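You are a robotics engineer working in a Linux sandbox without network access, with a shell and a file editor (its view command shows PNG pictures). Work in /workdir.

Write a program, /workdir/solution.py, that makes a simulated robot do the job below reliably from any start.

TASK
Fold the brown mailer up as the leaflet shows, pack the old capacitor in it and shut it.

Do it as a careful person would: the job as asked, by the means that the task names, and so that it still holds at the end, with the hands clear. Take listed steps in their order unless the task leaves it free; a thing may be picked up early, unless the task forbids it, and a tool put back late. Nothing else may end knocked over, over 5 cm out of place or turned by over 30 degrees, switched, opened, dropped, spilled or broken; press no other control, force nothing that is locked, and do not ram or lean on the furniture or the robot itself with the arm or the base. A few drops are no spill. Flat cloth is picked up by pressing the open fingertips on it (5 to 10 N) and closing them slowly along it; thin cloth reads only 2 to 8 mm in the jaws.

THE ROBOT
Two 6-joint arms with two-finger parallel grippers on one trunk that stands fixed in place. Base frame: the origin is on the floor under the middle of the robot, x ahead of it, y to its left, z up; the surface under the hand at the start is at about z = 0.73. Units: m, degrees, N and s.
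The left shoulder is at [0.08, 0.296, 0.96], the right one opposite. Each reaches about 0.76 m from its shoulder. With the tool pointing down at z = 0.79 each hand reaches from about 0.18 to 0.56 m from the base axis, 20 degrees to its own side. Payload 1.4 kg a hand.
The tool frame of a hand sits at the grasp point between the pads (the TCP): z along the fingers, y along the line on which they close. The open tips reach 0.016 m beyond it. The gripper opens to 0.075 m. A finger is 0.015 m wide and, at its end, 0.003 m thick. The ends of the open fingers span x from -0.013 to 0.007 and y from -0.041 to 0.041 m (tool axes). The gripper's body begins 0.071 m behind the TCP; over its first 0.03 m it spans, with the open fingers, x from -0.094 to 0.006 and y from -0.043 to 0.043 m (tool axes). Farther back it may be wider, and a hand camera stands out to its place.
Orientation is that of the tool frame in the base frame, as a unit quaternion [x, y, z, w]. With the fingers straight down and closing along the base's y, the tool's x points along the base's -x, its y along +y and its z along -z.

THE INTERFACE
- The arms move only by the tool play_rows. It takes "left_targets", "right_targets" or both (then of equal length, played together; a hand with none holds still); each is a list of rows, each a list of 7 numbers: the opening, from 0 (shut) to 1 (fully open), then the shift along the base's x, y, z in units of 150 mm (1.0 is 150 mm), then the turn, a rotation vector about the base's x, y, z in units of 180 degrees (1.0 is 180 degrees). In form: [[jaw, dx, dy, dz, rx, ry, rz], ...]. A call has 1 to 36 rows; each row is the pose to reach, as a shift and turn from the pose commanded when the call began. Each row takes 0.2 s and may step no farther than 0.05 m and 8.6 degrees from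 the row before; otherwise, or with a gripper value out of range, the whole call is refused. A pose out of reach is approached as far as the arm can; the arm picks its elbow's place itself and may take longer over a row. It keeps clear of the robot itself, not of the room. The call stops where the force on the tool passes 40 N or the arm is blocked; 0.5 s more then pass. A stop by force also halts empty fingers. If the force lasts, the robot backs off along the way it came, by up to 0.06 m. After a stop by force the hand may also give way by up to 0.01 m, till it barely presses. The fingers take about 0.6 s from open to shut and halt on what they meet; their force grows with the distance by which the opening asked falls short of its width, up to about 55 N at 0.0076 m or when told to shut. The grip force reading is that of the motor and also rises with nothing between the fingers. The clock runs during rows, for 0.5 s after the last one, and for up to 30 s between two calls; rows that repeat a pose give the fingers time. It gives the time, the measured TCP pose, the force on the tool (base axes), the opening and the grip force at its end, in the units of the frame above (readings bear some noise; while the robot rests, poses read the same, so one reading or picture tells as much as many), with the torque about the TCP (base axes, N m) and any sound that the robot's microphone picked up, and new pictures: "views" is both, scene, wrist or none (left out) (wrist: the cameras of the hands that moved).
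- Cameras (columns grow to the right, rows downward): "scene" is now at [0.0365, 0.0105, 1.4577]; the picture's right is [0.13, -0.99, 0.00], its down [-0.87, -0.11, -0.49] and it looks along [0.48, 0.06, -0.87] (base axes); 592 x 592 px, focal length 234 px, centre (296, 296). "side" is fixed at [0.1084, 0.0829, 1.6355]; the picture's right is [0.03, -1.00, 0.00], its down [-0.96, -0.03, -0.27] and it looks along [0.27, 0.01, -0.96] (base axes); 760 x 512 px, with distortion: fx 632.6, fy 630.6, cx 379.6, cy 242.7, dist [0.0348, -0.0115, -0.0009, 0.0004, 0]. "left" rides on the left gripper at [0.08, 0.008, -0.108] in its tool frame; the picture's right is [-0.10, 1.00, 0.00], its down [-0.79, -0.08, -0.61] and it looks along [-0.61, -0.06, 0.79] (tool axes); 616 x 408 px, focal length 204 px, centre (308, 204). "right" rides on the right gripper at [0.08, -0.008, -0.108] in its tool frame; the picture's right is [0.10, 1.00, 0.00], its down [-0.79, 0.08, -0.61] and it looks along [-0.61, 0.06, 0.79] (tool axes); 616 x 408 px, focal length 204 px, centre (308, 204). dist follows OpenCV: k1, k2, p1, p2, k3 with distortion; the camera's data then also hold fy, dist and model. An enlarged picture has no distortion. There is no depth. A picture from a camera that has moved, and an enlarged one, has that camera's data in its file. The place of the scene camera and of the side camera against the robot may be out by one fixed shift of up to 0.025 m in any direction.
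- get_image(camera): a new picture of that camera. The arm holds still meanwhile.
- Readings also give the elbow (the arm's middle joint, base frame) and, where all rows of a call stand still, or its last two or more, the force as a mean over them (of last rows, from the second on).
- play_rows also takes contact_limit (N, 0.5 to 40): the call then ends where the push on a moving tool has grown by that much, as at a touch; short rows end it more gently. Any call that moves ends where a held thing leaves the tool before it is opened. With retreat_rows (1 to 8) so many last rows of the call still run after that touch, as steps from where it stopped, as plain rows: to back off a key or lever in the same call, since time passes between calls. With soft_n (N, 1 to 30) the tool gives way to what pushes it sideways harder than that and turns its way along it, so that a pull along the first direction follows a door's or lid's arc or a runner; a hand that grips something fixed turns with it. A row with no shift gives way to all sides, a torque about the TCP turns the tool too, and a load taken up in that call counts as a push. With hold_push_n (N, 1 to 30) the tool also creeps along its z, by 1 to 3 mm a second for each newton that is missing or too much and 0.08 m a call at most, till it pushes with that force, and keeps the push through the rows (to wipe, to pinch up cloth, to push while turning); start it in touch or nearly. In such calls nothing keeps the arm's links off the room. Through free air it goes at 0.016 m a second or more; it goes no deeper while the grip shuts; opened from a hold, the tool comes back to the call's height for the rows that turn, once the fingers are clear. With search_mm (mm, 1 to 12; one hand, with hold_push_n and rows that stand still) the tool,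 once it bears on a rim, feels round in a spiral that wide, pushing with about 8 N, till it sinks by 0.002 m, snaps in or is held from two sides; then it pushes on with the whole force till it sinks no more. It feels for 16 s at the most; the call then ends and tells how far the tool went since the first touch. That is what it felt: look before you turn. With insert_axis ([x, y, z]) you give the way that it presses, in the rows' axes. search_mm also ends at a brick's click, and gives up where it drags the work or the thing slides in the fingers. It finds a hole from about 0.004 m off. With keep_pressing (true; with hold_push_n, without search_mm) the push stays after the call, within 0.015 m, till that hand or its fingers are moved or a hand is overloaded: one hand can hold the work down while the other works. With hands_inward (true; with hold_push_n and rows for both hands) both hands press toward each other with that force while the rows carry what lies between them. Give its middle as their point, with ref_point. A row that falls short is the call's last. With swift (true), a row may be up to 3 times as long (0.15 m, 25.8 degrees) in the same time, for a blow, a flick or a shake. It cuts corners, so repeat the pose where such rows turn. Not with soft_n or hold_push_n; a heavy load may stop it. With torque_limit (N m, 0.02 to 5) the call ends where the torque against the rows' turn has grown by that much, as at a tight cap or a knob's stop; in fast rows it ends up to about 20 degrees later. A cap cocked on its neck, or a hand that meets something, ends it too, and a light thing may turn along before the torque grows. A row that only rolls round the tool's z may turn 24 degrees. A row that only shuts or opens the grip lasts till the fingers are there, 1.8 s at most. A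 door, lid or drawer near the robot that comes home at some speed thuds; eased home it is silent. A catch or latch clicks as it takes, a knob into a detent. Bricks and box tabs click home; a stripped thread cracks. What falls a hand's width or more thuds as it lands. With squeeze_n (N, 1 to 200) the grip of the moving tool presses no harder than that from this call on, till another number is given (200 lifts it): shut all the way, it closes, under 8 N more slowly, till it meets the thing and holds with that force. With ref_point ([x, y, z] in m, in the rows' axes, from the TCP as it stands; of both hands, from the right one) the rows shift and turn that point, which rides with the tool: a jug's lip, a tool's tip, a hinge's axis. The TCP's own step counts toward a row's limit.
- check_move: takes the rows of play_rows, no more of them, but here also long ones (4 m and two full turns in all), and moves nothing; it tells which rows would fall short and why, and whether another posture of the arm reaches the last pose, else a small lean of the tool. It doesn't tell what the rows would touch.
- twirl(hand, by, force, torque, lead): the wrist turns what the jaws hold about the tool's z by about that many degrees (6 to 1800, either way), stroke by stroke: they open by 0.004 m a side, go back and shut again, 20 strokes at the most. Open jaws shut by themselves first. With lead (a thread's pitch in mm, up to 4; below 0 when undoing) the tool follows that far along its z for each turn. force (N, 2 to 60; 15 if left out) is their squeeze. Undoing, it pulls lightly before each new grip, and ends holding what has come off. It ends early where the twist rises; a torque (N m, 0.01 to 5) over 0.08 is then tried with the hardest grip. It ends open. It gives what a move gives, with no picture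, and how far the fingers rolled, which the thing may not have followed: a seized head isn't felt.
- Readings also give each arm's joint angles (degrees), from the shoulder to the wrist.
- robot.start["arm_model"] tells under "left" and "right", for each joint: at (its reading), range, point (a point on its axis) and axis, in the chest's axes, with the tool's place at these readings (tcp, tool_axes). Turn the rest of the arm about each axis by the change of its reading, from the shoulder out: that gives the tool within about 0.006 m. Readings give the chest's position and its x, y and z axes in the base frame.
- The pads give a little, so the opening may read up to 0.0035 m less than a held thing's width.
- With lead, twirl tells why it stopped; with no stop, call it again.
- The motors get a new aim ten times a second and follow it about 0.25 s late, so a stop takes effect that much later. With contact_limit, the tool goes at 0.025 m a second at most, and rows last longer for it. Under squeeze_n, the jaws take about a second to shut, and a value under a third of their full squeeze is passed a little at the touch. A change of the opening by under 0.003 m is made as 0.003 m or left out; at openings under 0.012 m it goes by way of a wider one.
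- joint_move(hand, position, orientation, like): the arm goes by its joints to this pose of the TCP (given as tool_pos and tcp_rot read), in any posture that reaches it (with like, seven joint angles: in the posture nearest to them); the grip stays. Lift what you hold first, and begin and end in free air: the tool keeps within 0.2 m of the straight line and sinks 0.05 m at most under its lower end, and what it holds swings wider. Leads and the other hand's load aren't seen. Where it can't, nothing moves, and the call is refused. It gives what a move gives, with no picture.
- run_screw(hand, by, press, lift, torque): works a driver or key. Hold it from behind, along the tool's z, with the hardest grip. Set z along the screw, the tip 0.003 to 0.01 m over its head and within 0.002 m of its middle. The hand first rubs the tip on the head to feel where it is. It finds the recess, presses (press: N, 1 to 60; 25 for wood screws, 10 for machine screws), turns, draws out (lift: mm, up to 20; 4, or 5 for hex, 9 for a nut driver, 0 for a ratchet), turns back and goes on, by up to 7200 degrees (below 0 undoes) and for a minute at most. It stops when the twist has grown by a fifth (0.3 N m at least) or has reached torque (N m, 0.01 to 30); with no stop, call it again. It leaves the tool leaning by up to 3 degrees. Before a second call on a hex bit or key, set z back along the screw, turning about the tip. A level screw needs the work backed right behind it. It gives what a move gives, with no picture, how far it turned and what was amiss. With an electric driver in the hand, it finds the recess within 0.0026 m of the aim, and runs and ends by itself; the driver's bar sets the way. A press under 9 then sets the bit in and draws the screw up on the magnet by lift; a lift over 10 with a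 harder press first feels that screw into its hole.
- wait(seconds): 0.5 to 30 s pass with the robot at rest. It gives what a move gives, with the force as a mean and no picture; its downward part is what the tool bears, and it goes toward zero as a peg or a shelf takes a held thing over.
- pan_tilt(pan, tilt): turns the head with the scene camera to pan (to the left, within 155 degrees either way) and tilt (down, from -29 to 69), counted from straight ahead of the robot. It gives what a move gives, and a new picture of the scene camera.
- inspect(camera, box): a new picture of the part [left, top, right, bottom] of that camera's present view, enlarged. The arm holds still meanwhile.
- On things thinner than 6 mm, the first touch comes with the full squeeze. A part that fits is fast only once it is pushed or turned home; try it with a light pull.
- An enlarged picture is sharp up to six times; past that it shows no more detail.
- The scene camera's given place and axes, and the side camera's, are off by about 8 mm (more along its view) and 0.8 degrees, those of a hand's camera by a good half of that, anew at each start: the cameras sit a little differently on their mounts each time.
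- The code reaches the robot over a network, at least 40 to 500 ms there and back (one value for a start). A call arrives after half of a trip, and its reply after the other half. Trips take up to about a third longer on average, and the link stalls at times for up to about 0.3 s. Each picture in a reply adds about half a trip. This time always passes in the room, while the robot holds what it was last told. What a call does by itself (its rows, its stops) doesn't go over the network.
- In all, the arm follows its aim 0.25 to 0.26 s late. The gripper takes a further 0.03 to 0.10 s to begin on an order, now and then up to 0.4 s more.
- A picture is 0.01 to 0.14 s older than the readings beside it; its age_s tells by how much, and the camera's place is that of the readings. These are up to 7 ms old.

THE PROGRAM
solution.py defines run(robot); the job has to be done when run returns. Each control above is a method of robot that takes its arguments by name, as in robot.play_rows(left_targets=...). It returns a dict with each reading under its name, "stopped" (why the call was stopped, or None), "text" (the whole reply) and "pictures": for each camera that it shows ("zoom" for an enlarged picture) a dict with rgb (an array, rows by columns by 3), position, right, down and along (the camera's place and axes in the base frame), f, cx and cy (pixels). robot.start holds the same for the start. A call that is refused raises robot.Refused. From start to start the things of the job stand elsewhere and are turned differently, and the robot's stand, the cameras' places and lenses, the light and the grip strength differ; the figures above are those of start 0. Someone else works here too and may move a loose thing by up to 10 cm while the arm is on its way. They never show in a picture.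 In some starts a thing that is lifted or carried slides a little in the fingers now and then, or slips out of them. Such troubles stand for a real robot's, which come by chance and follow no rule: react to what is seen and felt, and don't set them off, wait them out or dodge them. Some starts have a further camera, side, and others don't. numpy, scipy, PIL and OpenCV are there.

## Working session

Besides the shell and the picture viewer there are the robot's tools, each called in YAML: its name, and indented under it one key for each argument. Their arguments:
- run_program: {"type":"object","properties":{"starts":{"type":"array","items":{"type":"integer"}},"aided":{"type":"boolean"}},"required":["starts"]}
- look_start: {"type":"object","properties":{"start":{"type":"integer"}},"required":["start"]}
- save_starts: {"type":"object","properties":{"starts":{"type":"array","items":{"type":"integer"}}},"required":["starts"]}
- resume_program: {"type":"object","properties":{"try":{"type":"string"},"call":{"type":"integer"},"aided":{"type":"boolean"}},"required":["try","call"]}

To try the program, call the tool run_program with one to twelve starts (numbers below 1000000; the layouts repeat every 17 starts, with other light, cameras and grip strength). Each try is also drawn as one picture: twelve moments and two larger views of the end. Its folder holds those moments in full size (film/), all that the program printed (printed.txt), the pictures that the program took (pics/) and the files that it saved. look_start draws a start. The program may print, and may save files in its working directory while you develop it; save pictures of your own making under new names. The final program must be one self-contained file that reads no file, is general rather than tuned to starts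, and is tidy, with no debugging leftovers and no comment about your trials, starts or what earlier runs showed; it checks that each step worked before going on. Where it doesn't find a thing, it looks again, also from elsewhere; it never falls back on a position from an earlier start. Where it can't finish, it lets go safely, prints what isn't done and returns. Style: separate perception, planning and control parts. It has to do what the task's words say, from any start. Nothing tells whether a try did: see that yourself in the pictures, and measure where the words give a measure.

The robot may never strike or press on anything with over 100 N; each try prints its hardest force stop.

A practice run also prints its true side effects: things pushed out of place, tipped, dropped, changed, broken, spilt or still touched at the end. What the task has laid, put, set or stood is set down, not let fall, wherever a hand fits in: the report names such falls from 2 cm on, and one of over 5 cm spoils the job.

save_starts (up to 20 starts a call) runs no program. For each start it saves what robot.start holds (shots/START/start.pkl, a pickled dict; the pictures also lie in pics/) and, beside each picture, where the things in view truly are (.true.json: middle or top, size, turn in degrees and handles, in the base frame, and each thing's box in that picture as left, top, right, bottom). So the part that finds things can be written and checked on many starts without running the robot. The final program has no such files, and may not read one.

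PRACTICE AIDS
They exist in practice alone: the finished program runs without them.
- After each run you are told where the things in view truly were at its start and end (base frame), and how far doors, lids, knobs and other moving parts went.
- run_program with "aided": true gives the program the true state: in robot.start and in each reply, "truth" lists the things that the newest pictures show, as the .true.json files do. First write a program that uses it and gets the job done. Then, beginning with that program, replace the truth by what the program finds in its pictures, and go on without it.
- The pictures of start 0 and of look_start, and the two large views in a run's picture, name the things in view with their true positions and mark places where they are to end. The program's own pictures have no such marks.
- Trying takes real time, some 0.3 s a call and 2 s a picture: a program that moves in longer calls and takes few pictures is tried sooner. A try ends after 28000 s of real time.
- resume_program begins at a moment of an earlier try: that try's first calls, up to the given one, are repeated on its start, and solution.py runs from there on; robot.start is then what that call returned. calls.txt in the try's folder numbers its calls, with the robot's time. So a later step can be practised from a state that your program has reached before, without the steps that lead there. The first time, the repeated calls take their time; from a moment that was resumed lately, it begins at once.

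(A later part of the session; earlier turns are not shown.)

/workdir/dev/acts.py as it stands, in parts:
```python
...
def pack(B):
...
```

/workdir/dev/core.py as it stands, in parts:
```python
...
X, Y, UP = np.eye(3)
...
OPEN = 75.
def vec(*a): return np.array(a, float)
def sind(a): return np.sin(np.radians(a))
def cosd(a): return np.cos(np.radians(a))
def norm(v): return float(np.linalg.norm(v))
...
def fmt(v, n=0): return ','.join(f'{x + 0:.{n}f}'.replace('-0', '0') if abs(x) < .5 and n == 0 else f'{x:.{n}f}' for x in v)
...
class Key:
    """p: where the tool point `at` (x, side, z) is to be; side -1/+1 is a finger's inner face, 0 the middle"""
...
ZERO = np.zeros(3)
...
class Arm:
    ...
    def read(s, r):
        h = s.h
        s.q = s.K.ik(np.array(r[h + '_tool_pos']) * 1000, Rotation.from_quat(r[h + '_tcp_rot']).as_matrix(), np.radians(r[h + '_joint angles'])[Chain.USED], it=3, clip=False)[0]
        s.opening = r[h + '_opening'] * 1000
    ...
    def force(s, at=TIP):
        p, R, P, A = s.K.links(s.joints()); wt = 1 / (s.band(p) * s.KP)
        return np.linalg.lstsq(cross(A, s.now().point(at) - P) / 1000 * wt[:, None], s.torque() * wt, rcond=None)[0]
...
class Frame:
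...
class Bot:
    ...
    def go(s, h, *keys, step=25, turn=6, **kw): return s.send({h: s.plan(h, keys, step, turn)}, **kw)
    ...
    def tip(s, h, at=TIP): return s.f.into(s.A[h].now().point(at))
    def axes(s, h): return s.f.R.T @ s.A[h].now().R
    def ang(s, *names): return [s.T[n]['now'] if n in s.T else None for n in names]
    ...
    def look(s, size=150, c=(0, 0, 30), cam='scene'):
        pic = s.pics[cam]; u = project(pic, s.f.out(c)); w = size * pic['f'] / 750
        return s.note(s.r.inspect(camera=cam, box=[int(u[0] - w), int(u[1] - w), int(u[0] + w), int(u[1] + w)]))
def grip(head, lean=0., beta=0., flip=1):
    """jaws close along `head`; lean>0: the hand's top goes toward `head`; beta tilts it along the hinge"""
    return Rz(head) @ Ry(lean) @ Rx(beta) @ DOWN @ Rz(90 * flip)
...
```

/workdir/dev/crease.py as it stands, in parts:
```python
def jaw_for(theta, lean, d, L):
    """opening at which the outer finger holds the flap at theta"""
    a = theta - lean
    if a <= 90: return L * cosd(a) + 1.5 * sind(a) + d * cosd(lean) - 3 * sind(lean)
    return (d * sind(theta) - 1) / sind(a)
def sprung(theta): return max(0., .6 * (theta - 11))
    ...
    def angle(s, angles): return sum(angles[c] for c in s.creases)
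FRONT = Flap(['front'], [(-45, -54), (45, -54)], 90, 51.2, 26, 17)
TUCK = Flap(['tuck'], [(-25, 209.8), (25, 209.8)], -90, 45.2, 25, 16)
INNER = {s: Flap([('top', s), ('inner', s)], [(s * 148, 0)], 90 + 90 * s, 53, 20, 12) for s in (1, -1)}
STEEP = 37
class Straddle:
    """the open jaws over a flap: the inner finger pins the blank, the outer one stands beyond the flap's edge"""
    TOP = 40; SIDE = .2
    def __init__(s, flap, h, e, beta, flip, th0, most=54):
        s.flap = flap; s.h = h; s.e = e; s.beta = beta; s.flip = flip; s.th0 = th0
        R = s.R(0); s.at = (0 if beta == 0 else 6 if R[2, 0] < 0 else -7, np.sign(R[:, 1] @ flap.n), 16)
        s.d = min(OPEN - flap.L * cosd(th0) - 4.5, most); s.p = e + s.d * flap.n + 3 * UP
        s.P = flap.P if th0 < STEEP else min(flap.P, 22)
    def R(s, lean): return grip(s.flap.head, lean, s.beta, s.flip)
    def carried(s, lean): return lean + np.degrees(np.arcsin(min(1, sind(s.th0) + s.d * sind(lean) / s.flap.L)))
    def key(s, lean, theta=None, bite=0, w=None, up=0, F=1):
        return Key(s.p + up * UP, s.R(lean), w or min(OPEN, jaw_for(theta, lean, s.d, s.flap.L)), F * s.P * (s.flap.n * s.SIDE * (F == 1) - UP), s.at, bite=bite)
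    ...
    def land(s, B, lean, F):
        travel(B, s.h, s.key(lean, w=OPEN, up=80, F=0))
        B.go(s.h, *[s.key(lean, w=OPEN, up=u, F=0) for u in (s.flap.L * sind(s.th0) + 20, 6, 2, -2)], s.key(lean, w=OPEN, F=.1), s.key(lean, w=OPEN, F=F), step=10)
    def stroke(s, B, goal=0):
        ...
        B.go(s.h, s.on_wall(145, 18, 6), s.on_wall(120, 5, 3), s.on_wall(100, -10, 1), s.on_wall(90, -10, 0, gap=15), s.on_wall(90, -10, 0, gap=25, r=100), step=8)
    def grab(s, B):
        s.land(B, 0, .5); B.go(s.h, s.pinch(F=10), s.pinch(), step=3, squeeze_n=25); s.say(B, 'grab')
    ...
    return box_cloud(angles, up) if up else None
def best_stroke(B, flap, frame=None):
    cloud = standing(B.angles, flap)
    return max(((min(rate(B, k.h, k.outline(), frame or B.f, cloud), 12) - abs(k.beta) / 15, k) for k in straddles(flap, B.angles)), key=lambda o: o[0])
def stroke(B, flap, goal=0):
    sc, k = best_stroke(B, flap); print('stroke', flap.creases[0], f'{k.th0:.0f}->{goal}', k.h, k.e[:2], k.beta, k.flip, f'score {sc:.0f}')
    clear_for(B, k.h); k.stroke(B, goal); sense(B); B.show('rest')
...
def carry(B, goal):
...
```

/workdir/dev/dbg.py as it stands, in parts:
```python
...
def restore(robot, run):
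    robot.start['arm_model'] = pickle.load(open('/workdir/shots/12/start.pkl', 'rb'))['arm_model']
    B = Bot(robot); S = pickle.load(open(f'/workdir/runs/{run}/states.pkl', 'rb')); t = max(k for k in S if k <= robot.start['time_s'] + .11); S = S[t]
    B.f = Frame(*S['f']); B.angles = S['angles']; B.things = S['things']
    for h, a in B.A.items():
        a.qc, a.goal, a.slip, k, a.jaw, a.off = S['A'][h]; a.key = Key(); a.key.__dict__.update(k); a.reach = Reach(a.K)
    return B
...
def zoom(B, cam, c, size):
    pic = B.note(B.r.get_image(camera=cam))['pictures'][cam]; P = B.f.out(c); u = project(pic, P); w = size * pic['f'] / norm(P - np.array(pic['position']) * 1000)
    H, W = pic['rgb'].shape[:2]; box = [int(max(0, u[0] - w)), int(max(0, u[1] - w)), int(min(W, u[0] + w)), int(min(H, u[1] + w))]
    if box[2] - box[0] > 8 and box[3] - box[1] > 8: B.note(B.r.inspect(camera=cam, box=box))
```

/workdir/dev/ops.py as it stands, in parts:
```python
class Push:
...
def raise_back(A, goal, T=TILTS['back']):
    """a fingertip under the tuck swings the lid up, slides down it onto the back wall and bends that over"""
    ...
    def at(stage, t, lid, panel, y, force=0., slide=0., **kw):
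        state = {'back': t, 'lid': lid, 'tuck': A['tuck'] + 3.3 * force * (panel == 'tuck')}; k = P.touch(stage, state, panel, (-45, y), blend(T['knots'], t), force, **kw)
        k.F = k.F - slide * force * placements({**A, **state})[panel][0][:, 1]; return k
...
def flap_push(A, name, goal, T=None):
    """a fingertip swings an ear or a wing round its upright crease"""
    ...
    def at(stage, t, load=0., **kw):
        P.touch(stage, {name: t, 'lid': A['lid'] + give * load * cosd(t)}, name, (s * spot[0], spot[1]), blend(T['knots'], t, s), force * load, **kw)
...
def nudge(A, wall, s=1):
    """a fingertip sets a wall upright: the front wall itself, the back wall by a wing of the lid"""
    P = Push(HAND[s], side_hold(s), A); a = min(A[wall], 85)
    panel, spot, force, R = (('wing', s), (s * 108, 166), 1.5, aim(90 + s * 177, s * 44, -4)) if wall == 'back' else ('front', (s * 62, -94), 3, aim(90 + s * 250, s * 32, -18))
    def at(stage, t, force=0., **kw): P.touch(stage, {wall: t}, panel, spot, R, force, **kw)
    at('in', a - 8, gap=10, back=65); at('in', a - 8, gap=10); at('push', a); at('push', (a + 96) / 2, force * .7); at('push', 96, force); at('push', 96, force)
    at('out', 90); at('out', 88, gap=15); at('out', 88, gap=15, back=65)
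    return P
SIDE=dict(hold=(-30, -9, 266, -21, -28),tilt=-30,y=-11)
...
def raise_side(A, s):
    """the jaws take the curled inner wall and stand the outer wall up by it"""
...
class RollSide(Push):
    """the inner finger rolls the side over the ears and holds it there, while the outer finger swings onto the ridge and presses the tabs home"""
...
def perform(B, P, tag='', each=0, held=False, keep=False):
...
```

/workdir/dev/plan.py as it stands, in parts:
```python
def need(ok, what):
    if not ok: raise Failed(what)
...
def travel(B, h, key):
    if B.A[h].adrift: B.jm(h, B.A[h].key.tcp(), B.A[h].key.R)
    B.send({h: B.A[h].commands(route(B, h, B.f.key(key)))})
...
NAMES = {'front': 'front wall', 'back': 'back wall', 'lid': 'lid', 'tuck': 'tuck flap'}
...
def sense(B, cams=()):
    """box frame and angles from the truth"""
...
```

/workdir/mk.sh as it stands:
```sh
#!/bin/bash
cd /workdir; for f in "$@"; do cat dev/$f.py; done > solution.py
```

resume_program:
  try: "061_start12"
  call: 77
  aided: true

```text
start 12: the program crashed; ended at 274 s after 53 calls; force stops 0; side effects: none; picture: runs/062_start12/film.png
truly, at the start (base frame, m): brown mailer middle [0.408, -0.046, 0.731], turned -96.0 degrees; old capacitor middle [0.505, -0.298, 0.746], turned -76.0 degrees; brown mailer inside top [0.412, -0.046, 0.733], turned -96.0 degrees; brown mailer left front ear middle [0.343, 0.076, 0.731], turned to -0.0 degrees (shut 90.0, open 0.0); brown mailer left outer wall middle [0.421, 0.073, 0.731], turned to -0.0 degrees (shut 90.0, open 0.0); brown mailer front wall middle [0.329, -0.037, 0.731], turned to 0.0 degrees (shut 90.0, open 0.0); brown mailer left wall top middle [0.424, 0.101, 0.731], turned to 0.0 degrees (shut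 90.0, open 0.0); brown mailer left inner wall middle [0.427, 0.129, 0.731], turned to 0.0 degrees (shut 90.0, open 0.0); brown mailer left back ear middle [0.498, 0.059, 0.731], turned to 0.0 degrees (shut 90.0, open 0.0); brown mailer right inner wall middle [0.389, -0.221, 0.731], turned to 0.0 degrees (shut 90.0, open 0.0); brown mailer right front ear middle [0.318, -0.15, 0.731], turned to -0.0 degrees (shut 90.0, open 0.0); brown mailer right wall top middle [0.392, -0.193, 0.731], turned to 0.0 degrees (shut 90.0, open 0.0); brown mailer back wall middle [0.487, -0.054, 0.731], turned to -0.0 degrees (shut 90.0, open 0.0); brown mailer right outer wall middle [0.395, -0.164, 0.731], turned to -0.0 degrees (shut 90.0, open 0.0); brown mailer right back ear middle [0.473, -0.167, 0.731], turned to 0.0 degrees (shut 90.0, open 0.0); brown mailer left lid wing middle [0.577, 0.037, 0.731], turned to 0.0 degrees (shut 90.0, open 0.0)
truly, at the end (base frame, m): brown mailer middle [0.427, 0.035, 0.732], turned -150.0 degrees; old capacitor middle [0.33, -0.373, 0.746], turned 0.0 degrees; brown mailer inside top [0.429, 0.031, 0.733], turned -150.0 degrees; brown mailer right lid wing middle [0.42, -0.153, 0.732], turned to 0.1 degrees (shut 90.0, open 0.0); brown mailer front wall middle [0.394, 0.09, 0.754], turned to 65.2 degrees (shut 90.0, open 0.0); brown mailer left front ear middle [0.491, 0.149, 0.753], turned to -4.4 degrees (shut 90.0, open 0.0); brown mailer right back ear middle [0.368, -0.09, 0.732], turned to 0.1 degrees (shut 90.0, open 0.0); brown mailer right inner wall middle [0.281, -0.05, 0.751], turned to 40.7 degrees (shut 90.0, open 0.0); brown mailer right front ear middle [0.296, 0.034, 0.753], turned to -4.4 degrees (shut 90.0, open 0.0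); brown mailer right wall top middle [0.299, -0.04, 0.732], turned to 6.6 degrees (shut 90.0, open 0.0); brown mailer right outer wall middle [0.324, -0.025, 0.732], turned to 0.0 degrees (shut 90.0, open 0.0); brown mailer tuck flap middle [0.543, -0.166, 0.732], turned to 0.0 degrees (shut 90.0, open 0.0); brown mailer lid middle [0.506, -0.101, 0.732], turned to 0.0 degrees (shut 90.0, open 0.0); brown mailer left outer wall middle [0.529, 0.095, 0.732], turned to -0.0 degrees (shut 90.0, open 0.0); brown mailer left wall top middle [0.554, 0.109, 0.732], turned to 0.4 degrees (shut 90.0, open 0.0); brown mailer back wall middle [0.467, -0.034, 0.732], turned to -0.0 degrees (shut 90.0, open 0.0)
truly, parts that move: brown mailer left front ear turns from 90 (shut) to 0 (open) degrees: -0 at the start, -15.6 to -0 on the way, -4.4 at the end; brown mailer left outer wall turns from 90 (shut) to 0 (open) degrees: -0 at the start, -0 to 0.2 on the way, -0 at the end; brown mailer front wall turns from 90 (shut) to 0 (open) degrees: 0 at the start, 0 to 142.5 on the way, 65.2 at the end; brown mailer left wall top turns from 90 (shut) to 0 (open) degrees: 0 at the start, 0 to 0.4 on the way, 0.4 at the end; brown mailer left inner wall turns from 90 (shut) to 0 (open) degrees: 0 at the start, 0 to 21.5 on the way, 21.2 at the end; brown mailer left back ear turns from 90 (shut) to 0 (open) degrees: 0 at the start, 0 to 0.1 on the way, 0.1 at the end; brown mailer right inner wall turns from 90 (shut) to 0 (open) degrees: 0 at the start, 0 to 41.4 on the way, 40.7 at the end; brown mailer right front ear turns from 90 (shut) to 0 (open) degrees: -0 at the start, -15.6 to 0.1 on the way, -4.4 at the end
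stroke front 48->155 right [ 45. -54.] 20 -1 score 11
   press 14 p 51,-12,18 e 6,4,-7 F 0,4,-12 w 18 | fw=142 lfe=-14 liw=22 rfe=-14 riw=41 rwt=7 box 1,18,1 y7 t0 @181
   press 18 p 50,-13,21 e 5,1,0 F 0,3,-20 w 14 | fw=136 lfe=-6 rfe=-6 box 1,18,1 y7 t0 @182
   press 22 p 51,-15,21 e 6,-3,5 F -2,0,-29 w 15 |  box 1,18,1 y7 t0 @184
  NOTE ['lt']
   press 5 p 57,-8,15 e 12,11,-13 F 0,1,-1 w 12 | fw=100 box -1,41,2 y8 t0 @188
   press 18 p 63,-4,10 e 18,10,-8 F -1,1,-16 w 11 |  box -1,47,1 y9 t0 @190
   press 22 p 66,-3,8 e 21,9,-7 F -1,0,-23 w 11 |  box -1,47,2 y9 t0 @191
rest | fw=65 @198
stroke tuck 0->0 right [ 25.  209.8] -20 1 score 9
rest |  @222
 back push p -34,20,7 e 11,-3,-25 F 0,1,1 |  @251
 back crease p -32,16,12 e 13,2,-4 F -2,-8,-23 |  @256
back done |  @272
Traceback (most recent call last):
  File "solution.py", line 751, in run
    perform(B,raise_back(B.angles,164),'back'); need(B.angles['back']>70,'back')
                                                ~~~~^^^^^^^^^^^^^^^^^^^^^^^^^^^^
  File "solution.py", line 313, in need
    if not ok: raise Failed(what)
               ^^^^^^^^^^^^^^^^^^
<run_path>.Failed: back
```

```bash
cd /workdir; cut -c1-170 runs/062_start12/printed.txt | head -24
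```

```text
stroke front 48->155 right [ 45. -54.] 20 -1 score 11
   press 14 p 51,-12,18 e 6,4,-7 F 0,4,-12 w 18 | fw=142 lfe=-14 liw=22 rfe=-14 riw=41 rwt=7 box 1,18,1 y7 t0 @181
   press 18 p 50,-13,21 e 5,1,0 F 0,3,-20 w 14 | fw=136 lfe=-6 rfe=-6 box 1,18,1 y7 t0 @182
   press 22 p 51,-15,21 e 6,-3,5 F -2,0,-29 w 15 |  box 1,18,1 y7 t0 @184
  NOTE ['lt']
   press 5 p 57,-8,15 e 12,11,-13 F 0,1,-1 w 12 | fw=100 box -1,41,2 y8 t0 @188
   press 18 p 63,-4,10 e 18,10,-8 F -1,1,-16 w 11 |  box -1,47,1 y9 t0 @190
   press 22 p 66,-3,8 e 21,9,-7 F -1,0,-23 w 11 |  box -1,47,2 y9 t0 @191
rest | fw=65 @198
stroke tuck 0->0 right [ 25.  209.8] -20 1 score 9
rest |  @222
 back push p -34,20,7 e 11,-3,-25 F 0,1,1 |  @251
 back crease p -32,16,12 e 13,2,-4 F -2,-8,-23 |  @256
back done |  @272
Traceback (most recent call last):
  File "solution.py", line 751, in run
    perform(B,raise_back(B.angles,164),'back'); need(B.angles['back']>70,'back')
                                                ~~~~^^^^^^^^^^^^^^^^^^^^^^^^^^^^
  File "solution.py", line 313, in need
    if not ok: raise Failed(what)
```

```bash
cd /workdir && grep -n " 19[6-9]\.\| 20[0-3]\." runs/062_start12/calls.txt; cat > dev/e2.py <<'E'
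LOUD=1
def run(robot):
    B=restore(robot,'062_start12'); sense(B)
    say=Straddle.say
    def say2(s,B,t):
        say(s,B,t); R=B.axes(s.h); print('     tip',fmt(B.tip(s.h,s.at),1),'outer',fmt(B.tip(s.h,(s.at[0],-s.at[1],16)),1),'F',fmt(B.f.R.T@B.A[s.h].force(s.at)))
        if t=='shut': zoom(B,s.h,s.e+vec(0,30,0),60)
    Straddle.say=say2
    stroke(B,TUCK)
    if B.angles['tuck']<10: stroke(B,TUCK)
E
./mk.sh core box plan crease push acts ops dbg e2
```

```text
92:92 196.4 s play_rows
93:93 197.7 s wait
94:94 198.1 s get_image
95:95 199.4 s joint_move
96:96 202.0 s play_rows
```

resume_program:
  try: "062_start12"
  call: 95
  aided: true

```text
start 12: the program ran to its end; ended at 247 s after 26 calls; force stops 0; side effects: none; picture: runs/063_start12/film.png
truly, at the start (base frame, m): brown mailer middle [0.408, -0.046, 0.731], turned -96.0 degrees; old capacitor middle [0.505, -0.298, 0.746], turned -76.0 degrees; brown mailer inside top [0.412, -0.046, 0.733], turned -96.0 degrees; brown mailer left front ear middle [0.343, 0.076, 0.731], turned to -0.0 degrees (shut 90.0, open 0.0); brown mailer left outer wall middle [0.421, 0.073, 0.731], turned to -0.0 degrees (shut 90.0, open 0.0); brown mailer front wall middle [0.329, -0.037, 0.731], turned to 0.0 degrees (shut 90.0, open 0.0); brown mailer left wall top middle [0.424, 0.101, 0.731], turned to 0.0 degrees (shut 90.0, open 0.0); brown mailer left inner wall middle [0.427, 0.129, 0.731], turned to 0.0 degrees (shut 90.0, open 0.0); brown mailer left back ear middle [0.498, 0.059, 0.731], turned to 0.0 degrees (shut 90.0, open 0.0); brown mailer right inner wall middle [0.389, -0.221, 0.731], turned to 0.0 degrees (shut 90.0, open 0.0); brown mailer right front ear middle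 [0.318, -0.15, 0.731], turned to -0.0 degrees (shut 90.0, open 0.0); brown mailer right wall top middle [0.392, -0.193, 0.731], turned to 0.0 degrees (shut 90.0, open 0.0); brown mailer back wall middle [0.487, -0.054, 0.731], turned to -0.0 degrees (shut 90.0, open 0.0); brown mailer right outer wall middle [0.395, -0.164, 0.731], turned to -0.0 degrees (shut 90.0, open 0.0); brown mailer right back ear middle [0.473, -0.167, 0.731], turned to 0.0 degrees (shut 90.0, open 0.0); brown mailer left lid wing middle [0.577, 0.037, 0.731], turned to 0.0 degrees (shut 90.0, open 0.0)
truly, at the end (base frame, m): brown mailer middle [0.427, 0.035, 0.732], turned -150.0 degrees; old capacitor middle [0.33, -0.373, 0.746], turned 0.0 degrees; brown mailer inside top [0.429, 0.031, 0.733], turned -150.0 degrees; brown mailer tuck flap middle [0.543, -0.166, 0.732], turned to 0.5 degrees (shut 90.0, open 0.0); brown mailer lid middle [0.506, -0.101, 0.732], turned to 0.1 degrees (shut 90.0, open 0.0); brown mailer right lid wing middle [0.42, -0.153, 0.732], turned to 0.1 degrees (shut 90.0, open 0.0); brown mailer left lid wing middle [0.593, -0.052, 0.732], turned to 0.1 degrees (shut 90.0, open 0.0); brown mailer back wall middle [0.467, -0.034, 0.732], turned to -0.1 degrees (shut 90.0, open 0.0); brown mailer right back ear middle [0.368, -0.09, 0.732], turned to 0.1 degrees (shut 90.0, open 0.0); brown mailer left back ear middle [0.564, 0.024, 0.732], turned to 0.1 degrees (shut 90.0, open 0.0); brown mailer right outer wall middle [0.324, -0.025, 0.732], turned to 0.0 degrees (shut 90.0, open 0.0); brown mailer right wall top middle [0.299, -0.04, 0.732], turned to 6.6 degrees (shut 90.0, open 0.0); brown mailer right inner wall middle [0.282, -0.05, 0.751], turned to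 40.8 degrees (shut 90.0, open 0.0); brown mailer left outer wall middle [0.529, 0.095, 0.732], turned to -0.0 degrees (shut 90.0, open 0.0); brown mailer front wall middle [0.394, 0.09, 0.754], turned to 65.2 degrees (shut 90.0, open 0.0); brown mailer left wall top middle [0.554, 0.109, 0.732], turned to 0.4 degrees (shut 90.0, open 0.0)
truly, parts that move: brown mailer left front ear turns from 90 (shut) to 0 (open) degrees: -0 at the start, -15.6 to -0 on the way, -4.4 at the end; brown mailer left outer wall turns from 90 (shut) to 0 (open) degrees: -0 at the start, -0 to 0.2 on the way, -0 at the end; brown mailer front wall turns from 90 (shut) to 0 (open) degrees: 0 at the start, 0 to 142.5 on the way, 65.2 at the end; brown mailer left wall top turns from 90 (shut) to 0 (open) degrees: 0 at the start, 0 to 0.4 on the way, 0.4 at the end; brown mailer left inner wall turns from 90 (shut) to 0 (open) degrees: 0 at the start, 0 to 21.5 on the way, 21.2 at the end; brown mailer left back ear turns from 90 (shut) to 0 (open) degrees: 0 at the start, 0 to 0.1 on the way, 0.1 at the end; brown mailer right inner wall turns from 90 (shut) to 0 (open) degrees: 0 at the start, 0 to 41.3 on the way, 40.8 at the end; brown mailer right front ear turns from 90 (shut) to 0 (open) degrees: -0 at the start, -15.6 to 0.1 on the way, -4.4 at the end
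stroke tuck 0->0 right [ 25.  209.8] -20 1 score 9
  shut: w 67.4 gf 13.8 F 27 lean -1.9 d 22.4/25 z 0.6 [0.1]
     tip 29.0,187.4,0.6 outer 27.2,254.7,-1.6 F -1,-5,-27
  top 61: w 42.4 gf 0.0 F 31 lean 41.6 d 18.8/25 z 5.8 [0.3]
     tip 29.9,191.0,5.8 outer 27.7,222.7,34.0 F -1,-3,-27
rest | fw=65 lfe=-4 liw=21 rfe=-4 riw=41 rwt=7 @224
stroke tuck 0->0 right [ 25.  209.8] -20 1 score 9
  shut: w 68.9 gf 13.2 F 28 lean -1.6 d 23.4/25 z 1.3 [0.3]
     tip 28.2,186.4,1.3 outer 26.3,255.3,-0.6 F -2,-6,-28
  top 61: w 40.2 gf 0.0 F 33 lean 41.1 d 20.2/25 z 5.3 [0.5]
     tip 30.1,189.6,5.3 outer 27.8,219.8,31.8 F -1,-3,-27
rest |  @246
```

```bash
cd /workdir && cat > dev/e2.py <<'E'
def trace(B,flap,C,P,side,l0,phases):
    sc,k=best_stroke(B,flap); k.P=P; k.SIDE=side; h=k.h; k.land(B,l0,1); print('C',C,'P',P,side,l0,h,k.beta,k.flip)
    def held(l):
        q=k.key(l,k.carried(max(l,0)),14); q.bite=q.w-flap.L+3; return q
    def say(t):
        y=B.axes(h)[:,1]*k.at[1]; p=B.tip(h,k.at)
        print(f'  {t}: w {B.A[h].opening:.1f} gf {B.last[h+"_grasp_force"]} lean {-np.degrees(np.arcsin(y[2])):.1f} d {(p-k.e)@flap.n:.1f} z {p[2]:.1f}',B.ang(*[NAMES[c] for c in flap.creases]))
    say('land'); B.go(h,*[held(l0)]*5,squeeze_n=C); say('shut')
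    for ls in phases:
        B.go(h,*[held(l) for l in ls]); say(ls[-1])
        if B.A[h].opening<flap.L+5: break
    B.go(h,k.key(5,w=OPEN),k.key(0,w=OPEN,F=0),step=5,turn=4); B.go(h,k.key(0,w=OPEN,up=80,F=0)); sense(B); print('  rest',B.angles['tuck'])
def run(robot):
    B=restore(robot,'062_start12'); sense(B)
    trace(B,TUCK,16,25,.2,-4,[(-2,0),(3,),(6,),(9,),(12,)])
    trace(B,TUCK,22,25,.2,-4,[(-2,0),(3,),(6,),(9,),(12,)])
    trace(B,TUCK,22,25,.2,-7,[(-4,-2,0),(3,),(6,),(9,),(12,)])
E
./mk.sh core box plan crease push acts ops dbg e2
```

```text
(no output)
```

resume_program:
  try: "062_start12"
  call: 95
  aided: true

```text
start 12: the program ran to its end; ended at 260 s after 36 calls; force stops 0; side effects: none; picture: runs/064_start12/film.png
truly, at the start (base frame, m): brown mailer middle [0.408, -0.046, 0.731], turned -96.0 degrees; old capacitor middle [0.505, -0.298, 0.746], turned -76.0 degrees; brown mailer inside top [0.412, -0.046, 0.733], turned -96.0 degrees; brown mailer left front ear middle [0.343, 0.076, 0.731], turned to -0.0 degrees (shut 90.0, open 0.0); brown mailer left outer wall middle [0.421, 0.073, 0.731], turned to -0.0 degrees (shut 90.0, open 0.0); brown mailer front wall middle [0.329, -0.037, 0.731], turned to 0.0 degrees (shut 90.0, open 0.0); brown mailer left wall top middle [0.424, 0.101, 0.731], turned to 0.0 degrees (shut 90.0, open 0.0); brown mailer left inner wall middle [0.427, 0.129, 0.731], turned to 0.0 degrees (shut 90.0, open 0.0); brown mailer left back ear middle [0.498, 0.059, 0.731], turned to 0.0 degrees (shut 90.0, open 0.0); brown mailer right inner wall middle [0.389, -0.221, 0.731], turned to 0.0 degrees (shut 90.0, open 0.0); brown mailer right front ear middle [0.318, -0.15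, 0.731], turned to -0.0 degrees (shut 90.0, open 0.0); brown mailer right wall top middle [0.392, -0.193, 0.731], turned to 0.0 degrees (shut 90.0, open 0.0); brown mailer back wall middle [0.487, -0.054, 0.731], turned to -0.0 degrees (shut 90.0, open 0.0); brown mailer right outer wall middle [0.395, -0.164, 0.731], turned to -0.0 degrees (shut 90.0, open 0.0); brown mailer right back ear middle [0.473, -0.167, 0.731], turned to 0.0 degrees (shut 90.0, open 0.0); brown mailer left lid wing middle [0.577, 0.037, 0.731], turned to 0.0 degrees (shut 90.0, open 0.0)
truly, at the end (base frame, m): brown mailer middle [0.427, 0.035, 0.732], turned -150.0 degrees; old capacitor middle [0.33, -0.373, 0.746], turned 0.0 degrees; brown mailer inside top [0.429, 0.031, 0.733], turned -150.0 degrees; brown mailer tuck flap middle [0.543, -0.166, 0.733], turned to 4.9 degrees (shut 90.0, open 0.0); brown mailer lid middle [0.506, -0.101, 0.732], turned to 0.1 degrees (shut 90.0, open 0.0); brown mailer right lid wing middle [0.42, -0.153, 0.732], turned to 0.1 degrees (shut 90.0, open 0.0); brown mailer left lid wing middle [0.593, -0.052, 0.732], turned to 0.1 degrees (shut 90.0, open 0.0); brown mailer back wall middle [0.467, -0.034, 0.732], turned to -0.1 degrees (shut 90.0, open 0.0); brown mailer right back ear middle [0.368, -0.09, 0.732], turned to 0.1 degrees (shut 90.0, open 0.0); brown mailer left back ear middle [0.564, 0.024, 0.732], turned to 0.1 degrees (shut 90.0, open 0.0); brown mailer right outer wall middle [0.324, -0.025, 0.732], turned to 0.0 degrees (shut 90.0, open 0.0); brown mailer right wall top middle [0.299, -0.04, 0.732], turned to 6.6 degrees (shut 90.0, open 0.0); brown mailer right inner wall middle [0.282, -0.05, 0.751], turned to 40.8 degrees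 (shut 90.0, open 0.0); brown mailer left outer wall middle [0.529, 0.095, 0.732], turned to -0.0 degrees (shut 90.0, open 0.0); brown mailer front wall middle [0.394, 0.09, 0.754], turned to 65.2 degrees (shut 90.0, open 0.0); brown mailer left wall top middle [0.554, 0.109, 0.732], turned to 0.4 degrees (shut 90.0, open 0.0)
truly, parts that move: brown mailer left front ear turns from 90 (shut) to 0 (open) degrees: -0 at the start, -4.4 to -0 on the way, -4.4 at the end; brown mailer left outer wall turns from 90 (shut) to 0 (open) degrees: -0 at the start, -0 to -0 on the way, -0 at the end; brown mailer front wall turns from 90 (shut) to 0 (open) degrees: 0 at the start, 0 to 65.2 on the way, 65.2 at the end; brown mailer left wall top turns from 90 (shut) to 0 (open) degrees: 0 at the start, 0 to 0.4 on the way, 0.4 at the end; brown mailer left inner wall turns from 90 (shut) to 0 (open) degrees: 0 at the start, 0 to 21.2 on the way, 21.2 at the end; brown mailer left back ear turns from 90 (shut) to 0 (open) degrees: 0 at the start, 0 to 0.1 on the way, 0.1 at the end; brown mailer right inner wall turns from 90 (shut) to 0 (open) degrees: 0 at the start, 0 to 40.8 on the way, 40.8 at the end; brown mailer right front ear turns from 90 (shut) to 0 (open) degrees: -0 at the start, -4.4 to -0 on the way, -4.4 at the end
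C 16 P 25 0.2 -4 right -20 1
  land: w 74.7 gf 0.1 lean -1.6 d 22.7 z 2.2 [0.0]
  shut: w 67.4 gf 12.6 lean -1.6 d 22.0 z 1.7 [0.1]
  0: w 67.3 gf 14.4 lean -0.3 d 21.8 z 0.8 [2.1]
  3: w 67.1 gf 13.7 lean 2.7 d 21.6 z 1.3 [6.8]
  6: w 66.9 gf 12.7 lean 5.3 d 21.5 z 3.4 [9.6]
  9: w 48.1 gf 0.2 lean 7.9 d 21.7 z 0.8 [0.4]
  rest 0.4
C 22 P 25 0.2 -4 right -20 1
  land: w 74.6 gf 0.0 lean -1.8 d 23.4 z 1.1 [0.4]
  shut: w 66.5 gf 19.1 lean -1.9 d 21.3 z 0.3 [0.4]
  0: w 66.1 gf 19.9 lean -0.3 d 20.1 z 2.8 [2.6]
  3: w 65.9 gf 18.6 lean 2.9 d 20.2 z 2.1 [7.3]
  6: w 65.6 gf 20.8 lean 5.9 d 20.2 z 3.4 [10.9]
  9: w 65.3 gf 18.0 lean 8.6 d 19.8 z 2.1 [14.9]
  12: w 61.4 gf 16.6 lean 12.7 d 16.2 z 1.4 [20.3]
  rest 4.2
C 22 P 25 0.2 -7 right -20 1
  land: w 74.3 gf 0.0 lean -2.0 d 21.9 z 0.8 [4.2]
  shut: w 58.2 gf 11.8 lean -2.3 d 12.7 z 0.8 [4.3]
  0: w 55.4 gf 20.3 lean 2.0 d 9.8 z 3.2 [9.7]
  3: w 55.1 gf 18.5 lean 4.3 d 9.0 z 3.3 [12.7]
  6: w 52.5 gf 15.0 lean 7.8 d 6.6 z 4.9 [16.8]
  9: w 48.6 gf 16.4 lean 11.1 d 2.7 z 2.1 [20.2]
  rest 4.9
```

```bash
cd /workdir && python3 - <<'E'
s=open('dev/crease.py').read()
a=s.index("    def R(s, lean): return grip"); b=s.index("    def grab(s, B):")
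s=s[:a]+'''    def R(s, lean): return grip(s.flap.head, lean + s.askew, s.beta, s.flip)
    def carried(s, lean): return lean + np.degrees(np.arcsin(min(1, sind(s.th0) + s.d * sind(lean) / s.flap.L)))
    def key(s, lean, theta=None, bite=0, w=None, up=0, F=1):
        return Key(s.p + up * UP, s.R(lean), w or min(OPEN, jaw_for(theta, lean, s.d, s.flap.L)), F * s.P * (s.flap.n * s.side * (F >= 1) - UP), s.at, bite=bite)
    def pinch(s, w=0., up=0., F=4): return Key(s.e + (3 + up) * UP, s.R(0), w, -F * UP, (s.at[0], 0, 16), ZERO)
    def outline(s, hard=False): return [s.key(0, w=OPEN, up=80, F=0), s.key(-3, w=OPEN), s.key(s.TOP / 2, s.carried(s.TOP / 2)), s.key(s.TOP, s.carried(s.TOP), F=1.35 if hard else 1)]
    def lean(s, B): return -np.degrees(np.arcsin(B.axes(s.h)[2, 1] * s.at[1] / cosd(s.beta * 0)))
    def say(s, B, t):
        if not globals().get('LOUD'): return
        h = s.h; p = B.tip(h, s.at)
        print(f'  {t}: w {B.A[h].opening:.1f} gf {B.last[h + "_grasp_force"]} F {norm(B.last[h + "_wrist_force"]):.0f} lean {s.lean(B):.1f} d {(p - s.e) @ s.flap.n:.1f}/{s.d:.0f} z {p[2]:.1f}', B.ang(*[NAMES[c] for c in s.flap.creases]))
    def land(s, B, lean, F):
        travel(B, s.h, s.key(lean, w=OPEN, up=80, F=0))
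        B.go(s.h, *[s.key(lean, w=OPEN, up=u, F=0) for u in (s.flap.L * sind(s.th0) + 20, 6, 2, -2)], s.key(lean, w=OPEN, F=.1), s.key(lean, w=OPEN, F=F), step=10)
    def stroke(s, B, goal=0):
        first = s.th0 < 15; f = s.flap; h = s.h
        s.land(B, -5 if first else 0, .99)
        if first: s.say(B, 'land'); s.askew = np.clip(s.lean(B) + 2.3, -2.5, 3)
        if s.th0 < STEEP:
            def held(l):
                k = s.key(l, s.carried(max(l, 0)), 14)
                if first: k.bite = k.w - f.L + 3
                return k
            C = f.C if first else f.C * .7; l0 = -3 if first else 0
            B.go(h, *[held(l0)] * 4, squeeze_n=C); s.say(B, 'shut')
            B.go(h, *[held(l) for l in (l0 / 3, 2, 6, 10)]); s.say(B, 10)
            B.go(h, *[held(l) for l in (14, 18, 22, 26)], squeeze_n=f.C * .65); s.say(B, 26)
            t = s.carried(s.TOP); B.go(h, *[held(l) for l in np.linspace(30, s.TOP, 4)], squeeze_n=max(6, f.C * .37)); s.say(B, f'top {t:.0f}')
            back = [held(l) for l in np.linspace(s.TOP, s.TOP * .45, 6)]
        else:
            t = s.th0 + 50
            B.go(h, *[s.key(l, s.th0 + 50 * l / s.TOP) for l in np.linspace(0, s.TOP, 10)], squeeze_n=35); s.say(B, f'top {t:.0f} w {B.A[h].key.w:.1f}')
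            t = max(t, min(goal, 145)); B.go(h, s.key(s.TOP, t), s.key(s.TOP, t), step=2); s.say(B, f'to {t} w {B.A[h].key.w:.1f}')
            if goal > 150:
                for u in (155, 165, 172): B.go(h, *[s.key(s.TOP, u, F=1.35)] * 2, step=2); s.say(B, f'to {u} w {B.A[h].key.w:.1f}')
                t = 161
            back = [s.key(s.TOP, 135), s.key(s.TOP * .6, w=OPEN)] if t > 140 else [s.key(s.TOP * .6, w=OPEN)]
        B.go(h, *back, s.key(s.TOP * .3, w=OPEN), s.key(0, w=OPEN, F=0), step=3, turn=4); B.go(h, s.key(0, w=OPEN, up=80, F=0))
        for c in f.creases: B.angles[c] = sprung(t / len(f.creases))
'''+s[b:]
s=s.replace("TOP = 40; SIDE = .2","TOP = 40; askew = 0.")
s=s.replace("s.P = flap.P if th0 < STEEP else min(flap.P, 22)","s.P = flap.P if th0 < STEEP else min(flap.P, 22); s.side = .4 if th0 < STEEP else .2")
s=s.replace("51.2, 26, 17)","51.2, 26, 19)").replace("45.2, 25, 16)","45.2, 25, 19)")
s=s.replace("def best_stroke(B, flap, frame=None):","def best_stroke(B, flap, frame=None, hard=False):").replace("k.outline(), frame or","k.outline(hard), frame or").replace("sc, k = best_stroke(B, flap); print('stroke'","sc, k = best_stroke(B, flap, None, goal > 150); print('stroke'")
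s=s.replace(" / cosd(s.beta * 0)","")
open('dev/crease.py','w').write(s)
E
cat > dev/e2.py <<'E'
def run(robot):
    global LOUD
    B=restore(robot,'061_start12'); sense(B); LOUD=1
    stroke(B,FRONT,155)
    if B.angles['front ear',1]>-30: stroke(B,FRONT,155)
    stroke(B,TUCK); LOUD=0
    need(B.angles['tuck']>15,'tuck')
    perform(B,raise_back(B.angles,164),'back'); need(B.angles['back']>70,'back')
    carry(B,Frame([420,0,730],-90)); need(abs(B.f.yaw+90)<8,'carry')
    for s in (-1,1):
        for e in ('back ear','front ear'): perform(B,flap_push(B.angles,(e,s),152),e)
    perform(B,nudge(B.angles,'front'),'nf',keep=True); perform(B,nudge(B.angles,'back'),'nb',0,True,True)
    for s in (1,-1):
        perform(B,raise_side(B.angles,s),'raise',0,s==1,True)
        perform(B,RollSide(B.angles,s),'roll',0,True); need(B.angles['top',s]>80,'side')
    B.look(170); pack(B); B.look(170)
    for s in (1,-1): perform(B,flap_push(B.angles,('wing',s),152),'wing',3)
    B.look(170)
E
./mk.sh core box plan crease push acts ops dbg e2
```

```text
(no output)
```

resume_program:
  try: "061_start12"
  call: 77
  aided: true

```text
start 12: the program crashed; ended at 297 s after 63 calls; force stops 0; side effects: none; picture: runs/065_start12/film.png
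truly, at the start (base frame, m): brown mailer middle [0.408, -0.046, 0.731], turned -96.0 degrees; old capacitor middle [0.505, -0.298, 0.746], turned -76.0 degrees; brown mailer inside top [0.412, -0.046, 0.733], turned -96.0 degrees; brown mailer left front ear middle [0.343, 0.076, 0.731], turned to -0.0 degrees (shut 90.0, open 0.0); brown mailer left outer wall middle [0.421, 0.073, 0.731], turned to -0.0 degrees (shut 90.0, open 0.0); brown mailer front wall middle [0.329, -0.037, 0.731], turned to 0.0 degrees (shut 90.0, open 0.0); brown mailer left wall top middle [0.424, 0.101, 0.731], turned to 0.0 degrees (shut 90.0, open 0.0); brown mailer left inner wall middle [0.427, 0.129, 0.731], turned to 0.0 degrees (shut 90.0, open 0.0); brown mailer left back ear middle [0.498, 0.059, 0.731], turned to 0.0 degrees (shut 90.0, open 0.0); brown mailer right inner wall middle [0.389, -0.221, 0.731], turned to 0.0 degrees (shut 90.0, open 0.0); brown mailer right front ear middle [0.318, -0.15, 0.731], turned to -0.0 degrees (shut 90.0, open 0.0); brown mailer right wall top middle [0.392, -0.193, 0.731], turned to 0.0 degrees (shut 90.0, open 0.0); brown mailer back wall middle [0.487, -0.054, 0.731], turned to -0.0 degrees (shut 90.0, open 0.0); brown mailer right outer wall middle [0.395, -0.164, 0.731], turned to -0.0 degrees (shut 90.0, open 0.0); brown mailer right back ear middle [0.473, -0.167, 0.731], turned to 0.0 degrees (shut 90.0, open 0.0); brown mailer left lid wing middle [0.577, 0.037, 0.731], turned to 0.0 degrees (shut 90.0, open 0.0)
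truly, at the end (base frame, m): brown mailer middle [0.414, 0.042, 0.732], turned -150.0 degrees; old capacitor middle [0.33, -0.373, 0.746], turned 0.0 degrees; brown mailer inside top [0.416, 0.039, 0.733], turned -150.0 degrees; brown mailer right lid wing middle [0.374, -0.089, 0.798], turned to -6.9 degrees (shut 90.0, open 0.0); brown mailer left front ear middle [0.474, 0.155, 0.756], turned to -39.0 degrees (shut 90.0, open 0.0); brown mailer front wall middle [0.388, 0.088, 0.757], turned to 93.2 degrees (shut 90.0, open 0.0); brown mailer right back ear middle [0.354, -0.081, 0.738], turned to 0.1 degrees (shut 90.0, open 0.0); brown mailer right front ear middle [0.287, 0.047, 0.756], turned to -39.0 degrees (shut 90.0, open 0.0); brown mailer right inner wall middle [0.268, -0.041, 0.751], turned to 41.1 degrees (shut 90.0, open 0.0); brown mailer tuck flap middle [0.445, -0.013, 0.86], turned to 43.3 degrees (shut 90.0, open 0.0); brown mailer lid middle [0.46, -0.038, 0.797], turned to 86.2 degrees (shut 90.0, open 0.0); brown mailer right wall top middle [0.286, -0.031, 0.732], turned to 6.7 degrees (shut 90.0, open 0.0); brown mailer right outer wall middle [0.311, -0.017, 0.732], turned to 0.1 degrees (shut 90.0, open 0.0); brown mailer left outer wall middle [0.517, 0.102, 0.732], turned to -0.0 degrees (shut 90.0, open 0.0); brown mailer left wall top middle [0.542, 0.116, 0.732], turned to 0.4 degrees (shut 90.0, open 0.0); brown mailer left inner wall middle [0.565, 0.129, 0.741], turned to 21.4 degrees (shut 90.0, open 0.0)
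truly, parts that move: brown mailer left front ear turns from 90 (shut) to 0 (open) degrees: -0 at the start, -78.8 to -0 on the way, -39 at the end; brown mailer left outer wall turns from 90 (shut) to 0 (open) degrees: -0 at the start, -0 to 0.2 on the way, -0 at the end; brown mailer front wall turns from 90 (shut) to 0 (open) degrees: 0 at the start, 0 to 161.8 on the way, 93.2 at the end; brown mailer left wall top turns from 90 (shut) to 0 (open) degrees: 0 at the start, 0 to 0.4 on the way, 0.4 at the end; brown mailer left inner wall turns from 90 (shut) to 0 (open) degrees: 0 at the start, 0 to 21.5 on the way, 21.4 at the end; brown mailer left back ear turns from 90 (shut) to 0 (open) degrees: 0 at the start, 0 to 0.2 on the way, 0.2 at the end; brown mailer right inner wall turns from 90 (shut) to 0 (open) degrees: 0 at the start, 0 to 41.3 on the way, 41.1 at the end; brown mailer right front ear turns from 90 (shut) to 0 (open) degrees: -0 at the start, -78.8 to 0.1 on the way, -39 at the end
stroke front 48->155 right [ 45. -54.] 20 -1 score 1
  top 98 w 54.2: w 52.5 gf 0.1 F 26 lean 40.2 d 31.6/36 z 9.6 [95.0]
  to 145 w 20.5: w 19.4 gf 4.8 F 27 lean 41.4 d 30.2/36 z 10.1 [138.0]
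  to 155 w 15.8: w 16.5 gf 7.0 F 34 lean 41.9 d 28.3/36 z 9.0 [143.3]
  to 165 w 10.2: w 12.9 gf 12.9 F 32 lean 42.6 d 26.3/36 z 10.0 [147.8]
  to 172 w 5.4: w 8.5 gf 30.0 F 32 lean 44.2 d 22.5/36 z 13.0 [147.0]
rest | fw=84 lfe=-9 liw=22 rfe=-9 riw=41 rwt=7 @191
stroke front 84->155 right [ 45. -54.] 20 -1 score 2
  top 134 w 38.1: w 36.4 gf 0.1 F 28 lean 40.4 d 50.7/54 z 9.0 [133.8]
  to 145 w 31.0: w 29.9 gf 0.3 F 27 lean 40.8 d 50.4/54 z 9.7 [143.2]
  NOTE ['lt']
  to 155 w 24.1: w 23.0 gf 1.2 F 29 lean 42.1 d 45.7/54 z 8.4 [149.8]
  NOTE ['lt']
  to 165 w 15.8: w 15.8 gf 4.4 F 30 lean 42.8 d 41.4/54 z 8.1 [157.6]
  to 172 w 8.8: w 10.8 gf 18.9 F 29 lean 43.5 d 39.2/54 z 9.4 [161.8]
rest | fw=93 lfe=-39 rfe=-39 @221
stroke tuck 0->0 right [ 25.  209.8] -30 1 score 1
  land: w 74.6 gf 0.1 F 23 lean -1.7 d 23.1/25 z 5.6 [0.0]
  shut: w 68.8 gf 15.0 F 25 lean -1.2 d 21.6/25 z 6.5 [0.3]
  10: w 67.5 gf 15.0 F 26 lean 11.1 d 20.9/25 z 7.3 [19.4]
  26: w 62.9 gf 11.6 F 30 lean 27.5 d 19.5/25 z 5.6 [44.2]
  top 61: w 53.5 gf 10.1 F 29 lean 42.8 d 13.2/25 z 7.4 [61.7]
rest | tf=31 @246
 back push p -47,-7,75 e -2,-30,43 F 5,18,-13 | llw=-10 l=139 rlw=-10 tf=57 box 0,-2,1 y-0 t0 @274
   1 p -46,-37,43 e -1,-55,18 F 4,6,-9 | bw=33 l=141 tf=43 box 0,-2,1 y-0 t0 @275
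   2 p -42,-39,35 e 3,-53,16 F 3,5,-12 | bw=40 llw=-13 rlw=-13 tf=36 box 0,-2,1 y-0 t0 @276
   3 p -42,-39,33 e 3,-53,17 F 3,6,-15 | llw=-16 l=143 rlw=-16 tf=30 box 0,-2,1 y-0 t0 @277
 back crease p -42,-39,32 e 3,-52,15 F 4,6,-16 | llw=-19 rlw=-19 tf=27 box 0,-2,1 y-0 t0 @278
back done | bw=16 llw=-7 l=86 rlw=-7 tf=43 @295
Traceback (most recent call last):
  File "solution.py", line 750, in run
    perform(B,raise_back(B.angles,164),'back'); need(B.angles['back']>70,'back')
                                                ~~~~^^^^^^^^^^^^^^^^^^^^^^^^^^^^
  File "solution.py", line 313, in need
    if not ok: raise Failed(what)
               ^^^^^^^^^^^^^^^^^^
<run_path>.Failed: back
```

```bash
cd /workdir; cut -c1-170 runs/065_start12/printed.txt | head -50
```

```text
stroke front 48->155 right [ 45. -54.] 20 -1 score 1
  top 98 w 54.2: w 52.5 gf 0.1 F 26 lean 40.2 d 31.6/36 z 9.6 [95.0]
  to 145 w 20.5: w 19.4 gf 4.8 F 27 lean 41.4 d 30.2/36 z 10.1 [138.0]
  to 155 w 15.8: w 16.5 gf 7.0 F 34 lean 41.9 d 28.3/36 z 9.0 [143.3]
  to 165 w 10.2: w 12.9 gf 12.9 F 32 lean 42.6 d 26.3/36 z 10.0 [147.8]
  to 172 w 5.4: w 8.5 gf 30.0 F 32 lean 44.2 d 22.5/36 z 13.0 [147.0]
rest | fw=84 lfe=-9 liw=22 rfe=-9 riw=41 rwt=7 @191
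stroke front 84->155 right [ 45. -54.] 20 -1 score 2
  top 134 w 38.1: w 36.4 gf 0.1 F 28 lean 40.4 d 50.7/54 z 9.0 [133.8]
  to 145 w 31.0: w 29.9 gf 0.3 F 27 lean 40.8 d 50.4/54 z 9.7 [143.2]
  NOTE ['lt']
  to 155 w 24.1: w 23.0 gf 1.2 F 29 lean 42.1 d 45.7/54 z 8.4 [149.8]
  NOTE ['lt']
  to 165 w 15.8: w 15.8 gf 4.4 F 30 lean 42.8 d 41.4/54 z 8.1 [157.6]
  to 172 w 8.8: w 10.8 gf 18.9 F 29 lean 43.5 d 39.2/54 z 9.4 [161.8]
rest | fw=93 lfe=-39 rfe=-39 @221
stroke tuck 0->0 right [ 25.  209.8] -30 1 score 1
  land: w 74.6 gf 0.1 F 23 lean -1.7 d 23.1/25 z 5.6 [0.0]
  shut: w 68.8 gf 15.0 F 25 lean -1.2 d 21.6/25 z 6.5 [0.3]
  10: w 67.5 gf 15.0 F 26 lean 11.1 d 20.9/25 z 7.3 [19.4]
  26: w 62.9 gf 11.6 F 30 lean 27.5 d 19.5/25 z 5.6 [44.2]
  top 61: w 53.5 gf 10.1 F 29 lean 42.8 d 13.2/25 z 7.4 [61.7]
rest | tf=31 @246
 back push p -47,-7,75 e -2,-30,43 F 5,18,-13 | llw=-10 l=139 rlw=-10 tf=57 box 0,-2,1 y-0 t0 @274
   1 p -46,-37,43 e -1,-55,18 F 4,6,-9 | bw=33 l=141 tf=43 box 0,-2,1 y-0 t0 @275
   2 p -42,-39,35 e 3,-53,16 F 3,5,-12 | bw=40 llw=-13 rlw=-13 tf=36 box 0,-2,1 y-0 t0 @276
   3 p -42,-39,33 e 3,-53,17 F 3,6,-15 | llw=-16 l=143 rlw=-16 tf=30 box 0,-2,1 y-0 t0 @277
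 back crease p -42,-39,32 e 3,-52,15 F 4,6,-16 | llw=-19 rlw=-19 tf=27 box 0,-2,1 y-0 t0 @278
back done | bw=16 llw=-7 l=86 rlw=-7 tf=43 @295
Traceback (most recent call last):
  File "solution.py", line 750, in run
    perform(B,raise_back(B.angles,164),'back'); need(B.angles['back']>70,'back')
                                                ~~~~^^^^^^^^^^^^^^^^^^^^^^^^^^^^
  File "solution.py", line 313, in need
    if not ok: raise Failed(what)
               ^^^^^^^^^^^^^^^^^^
<run_path>.Failed: back
```

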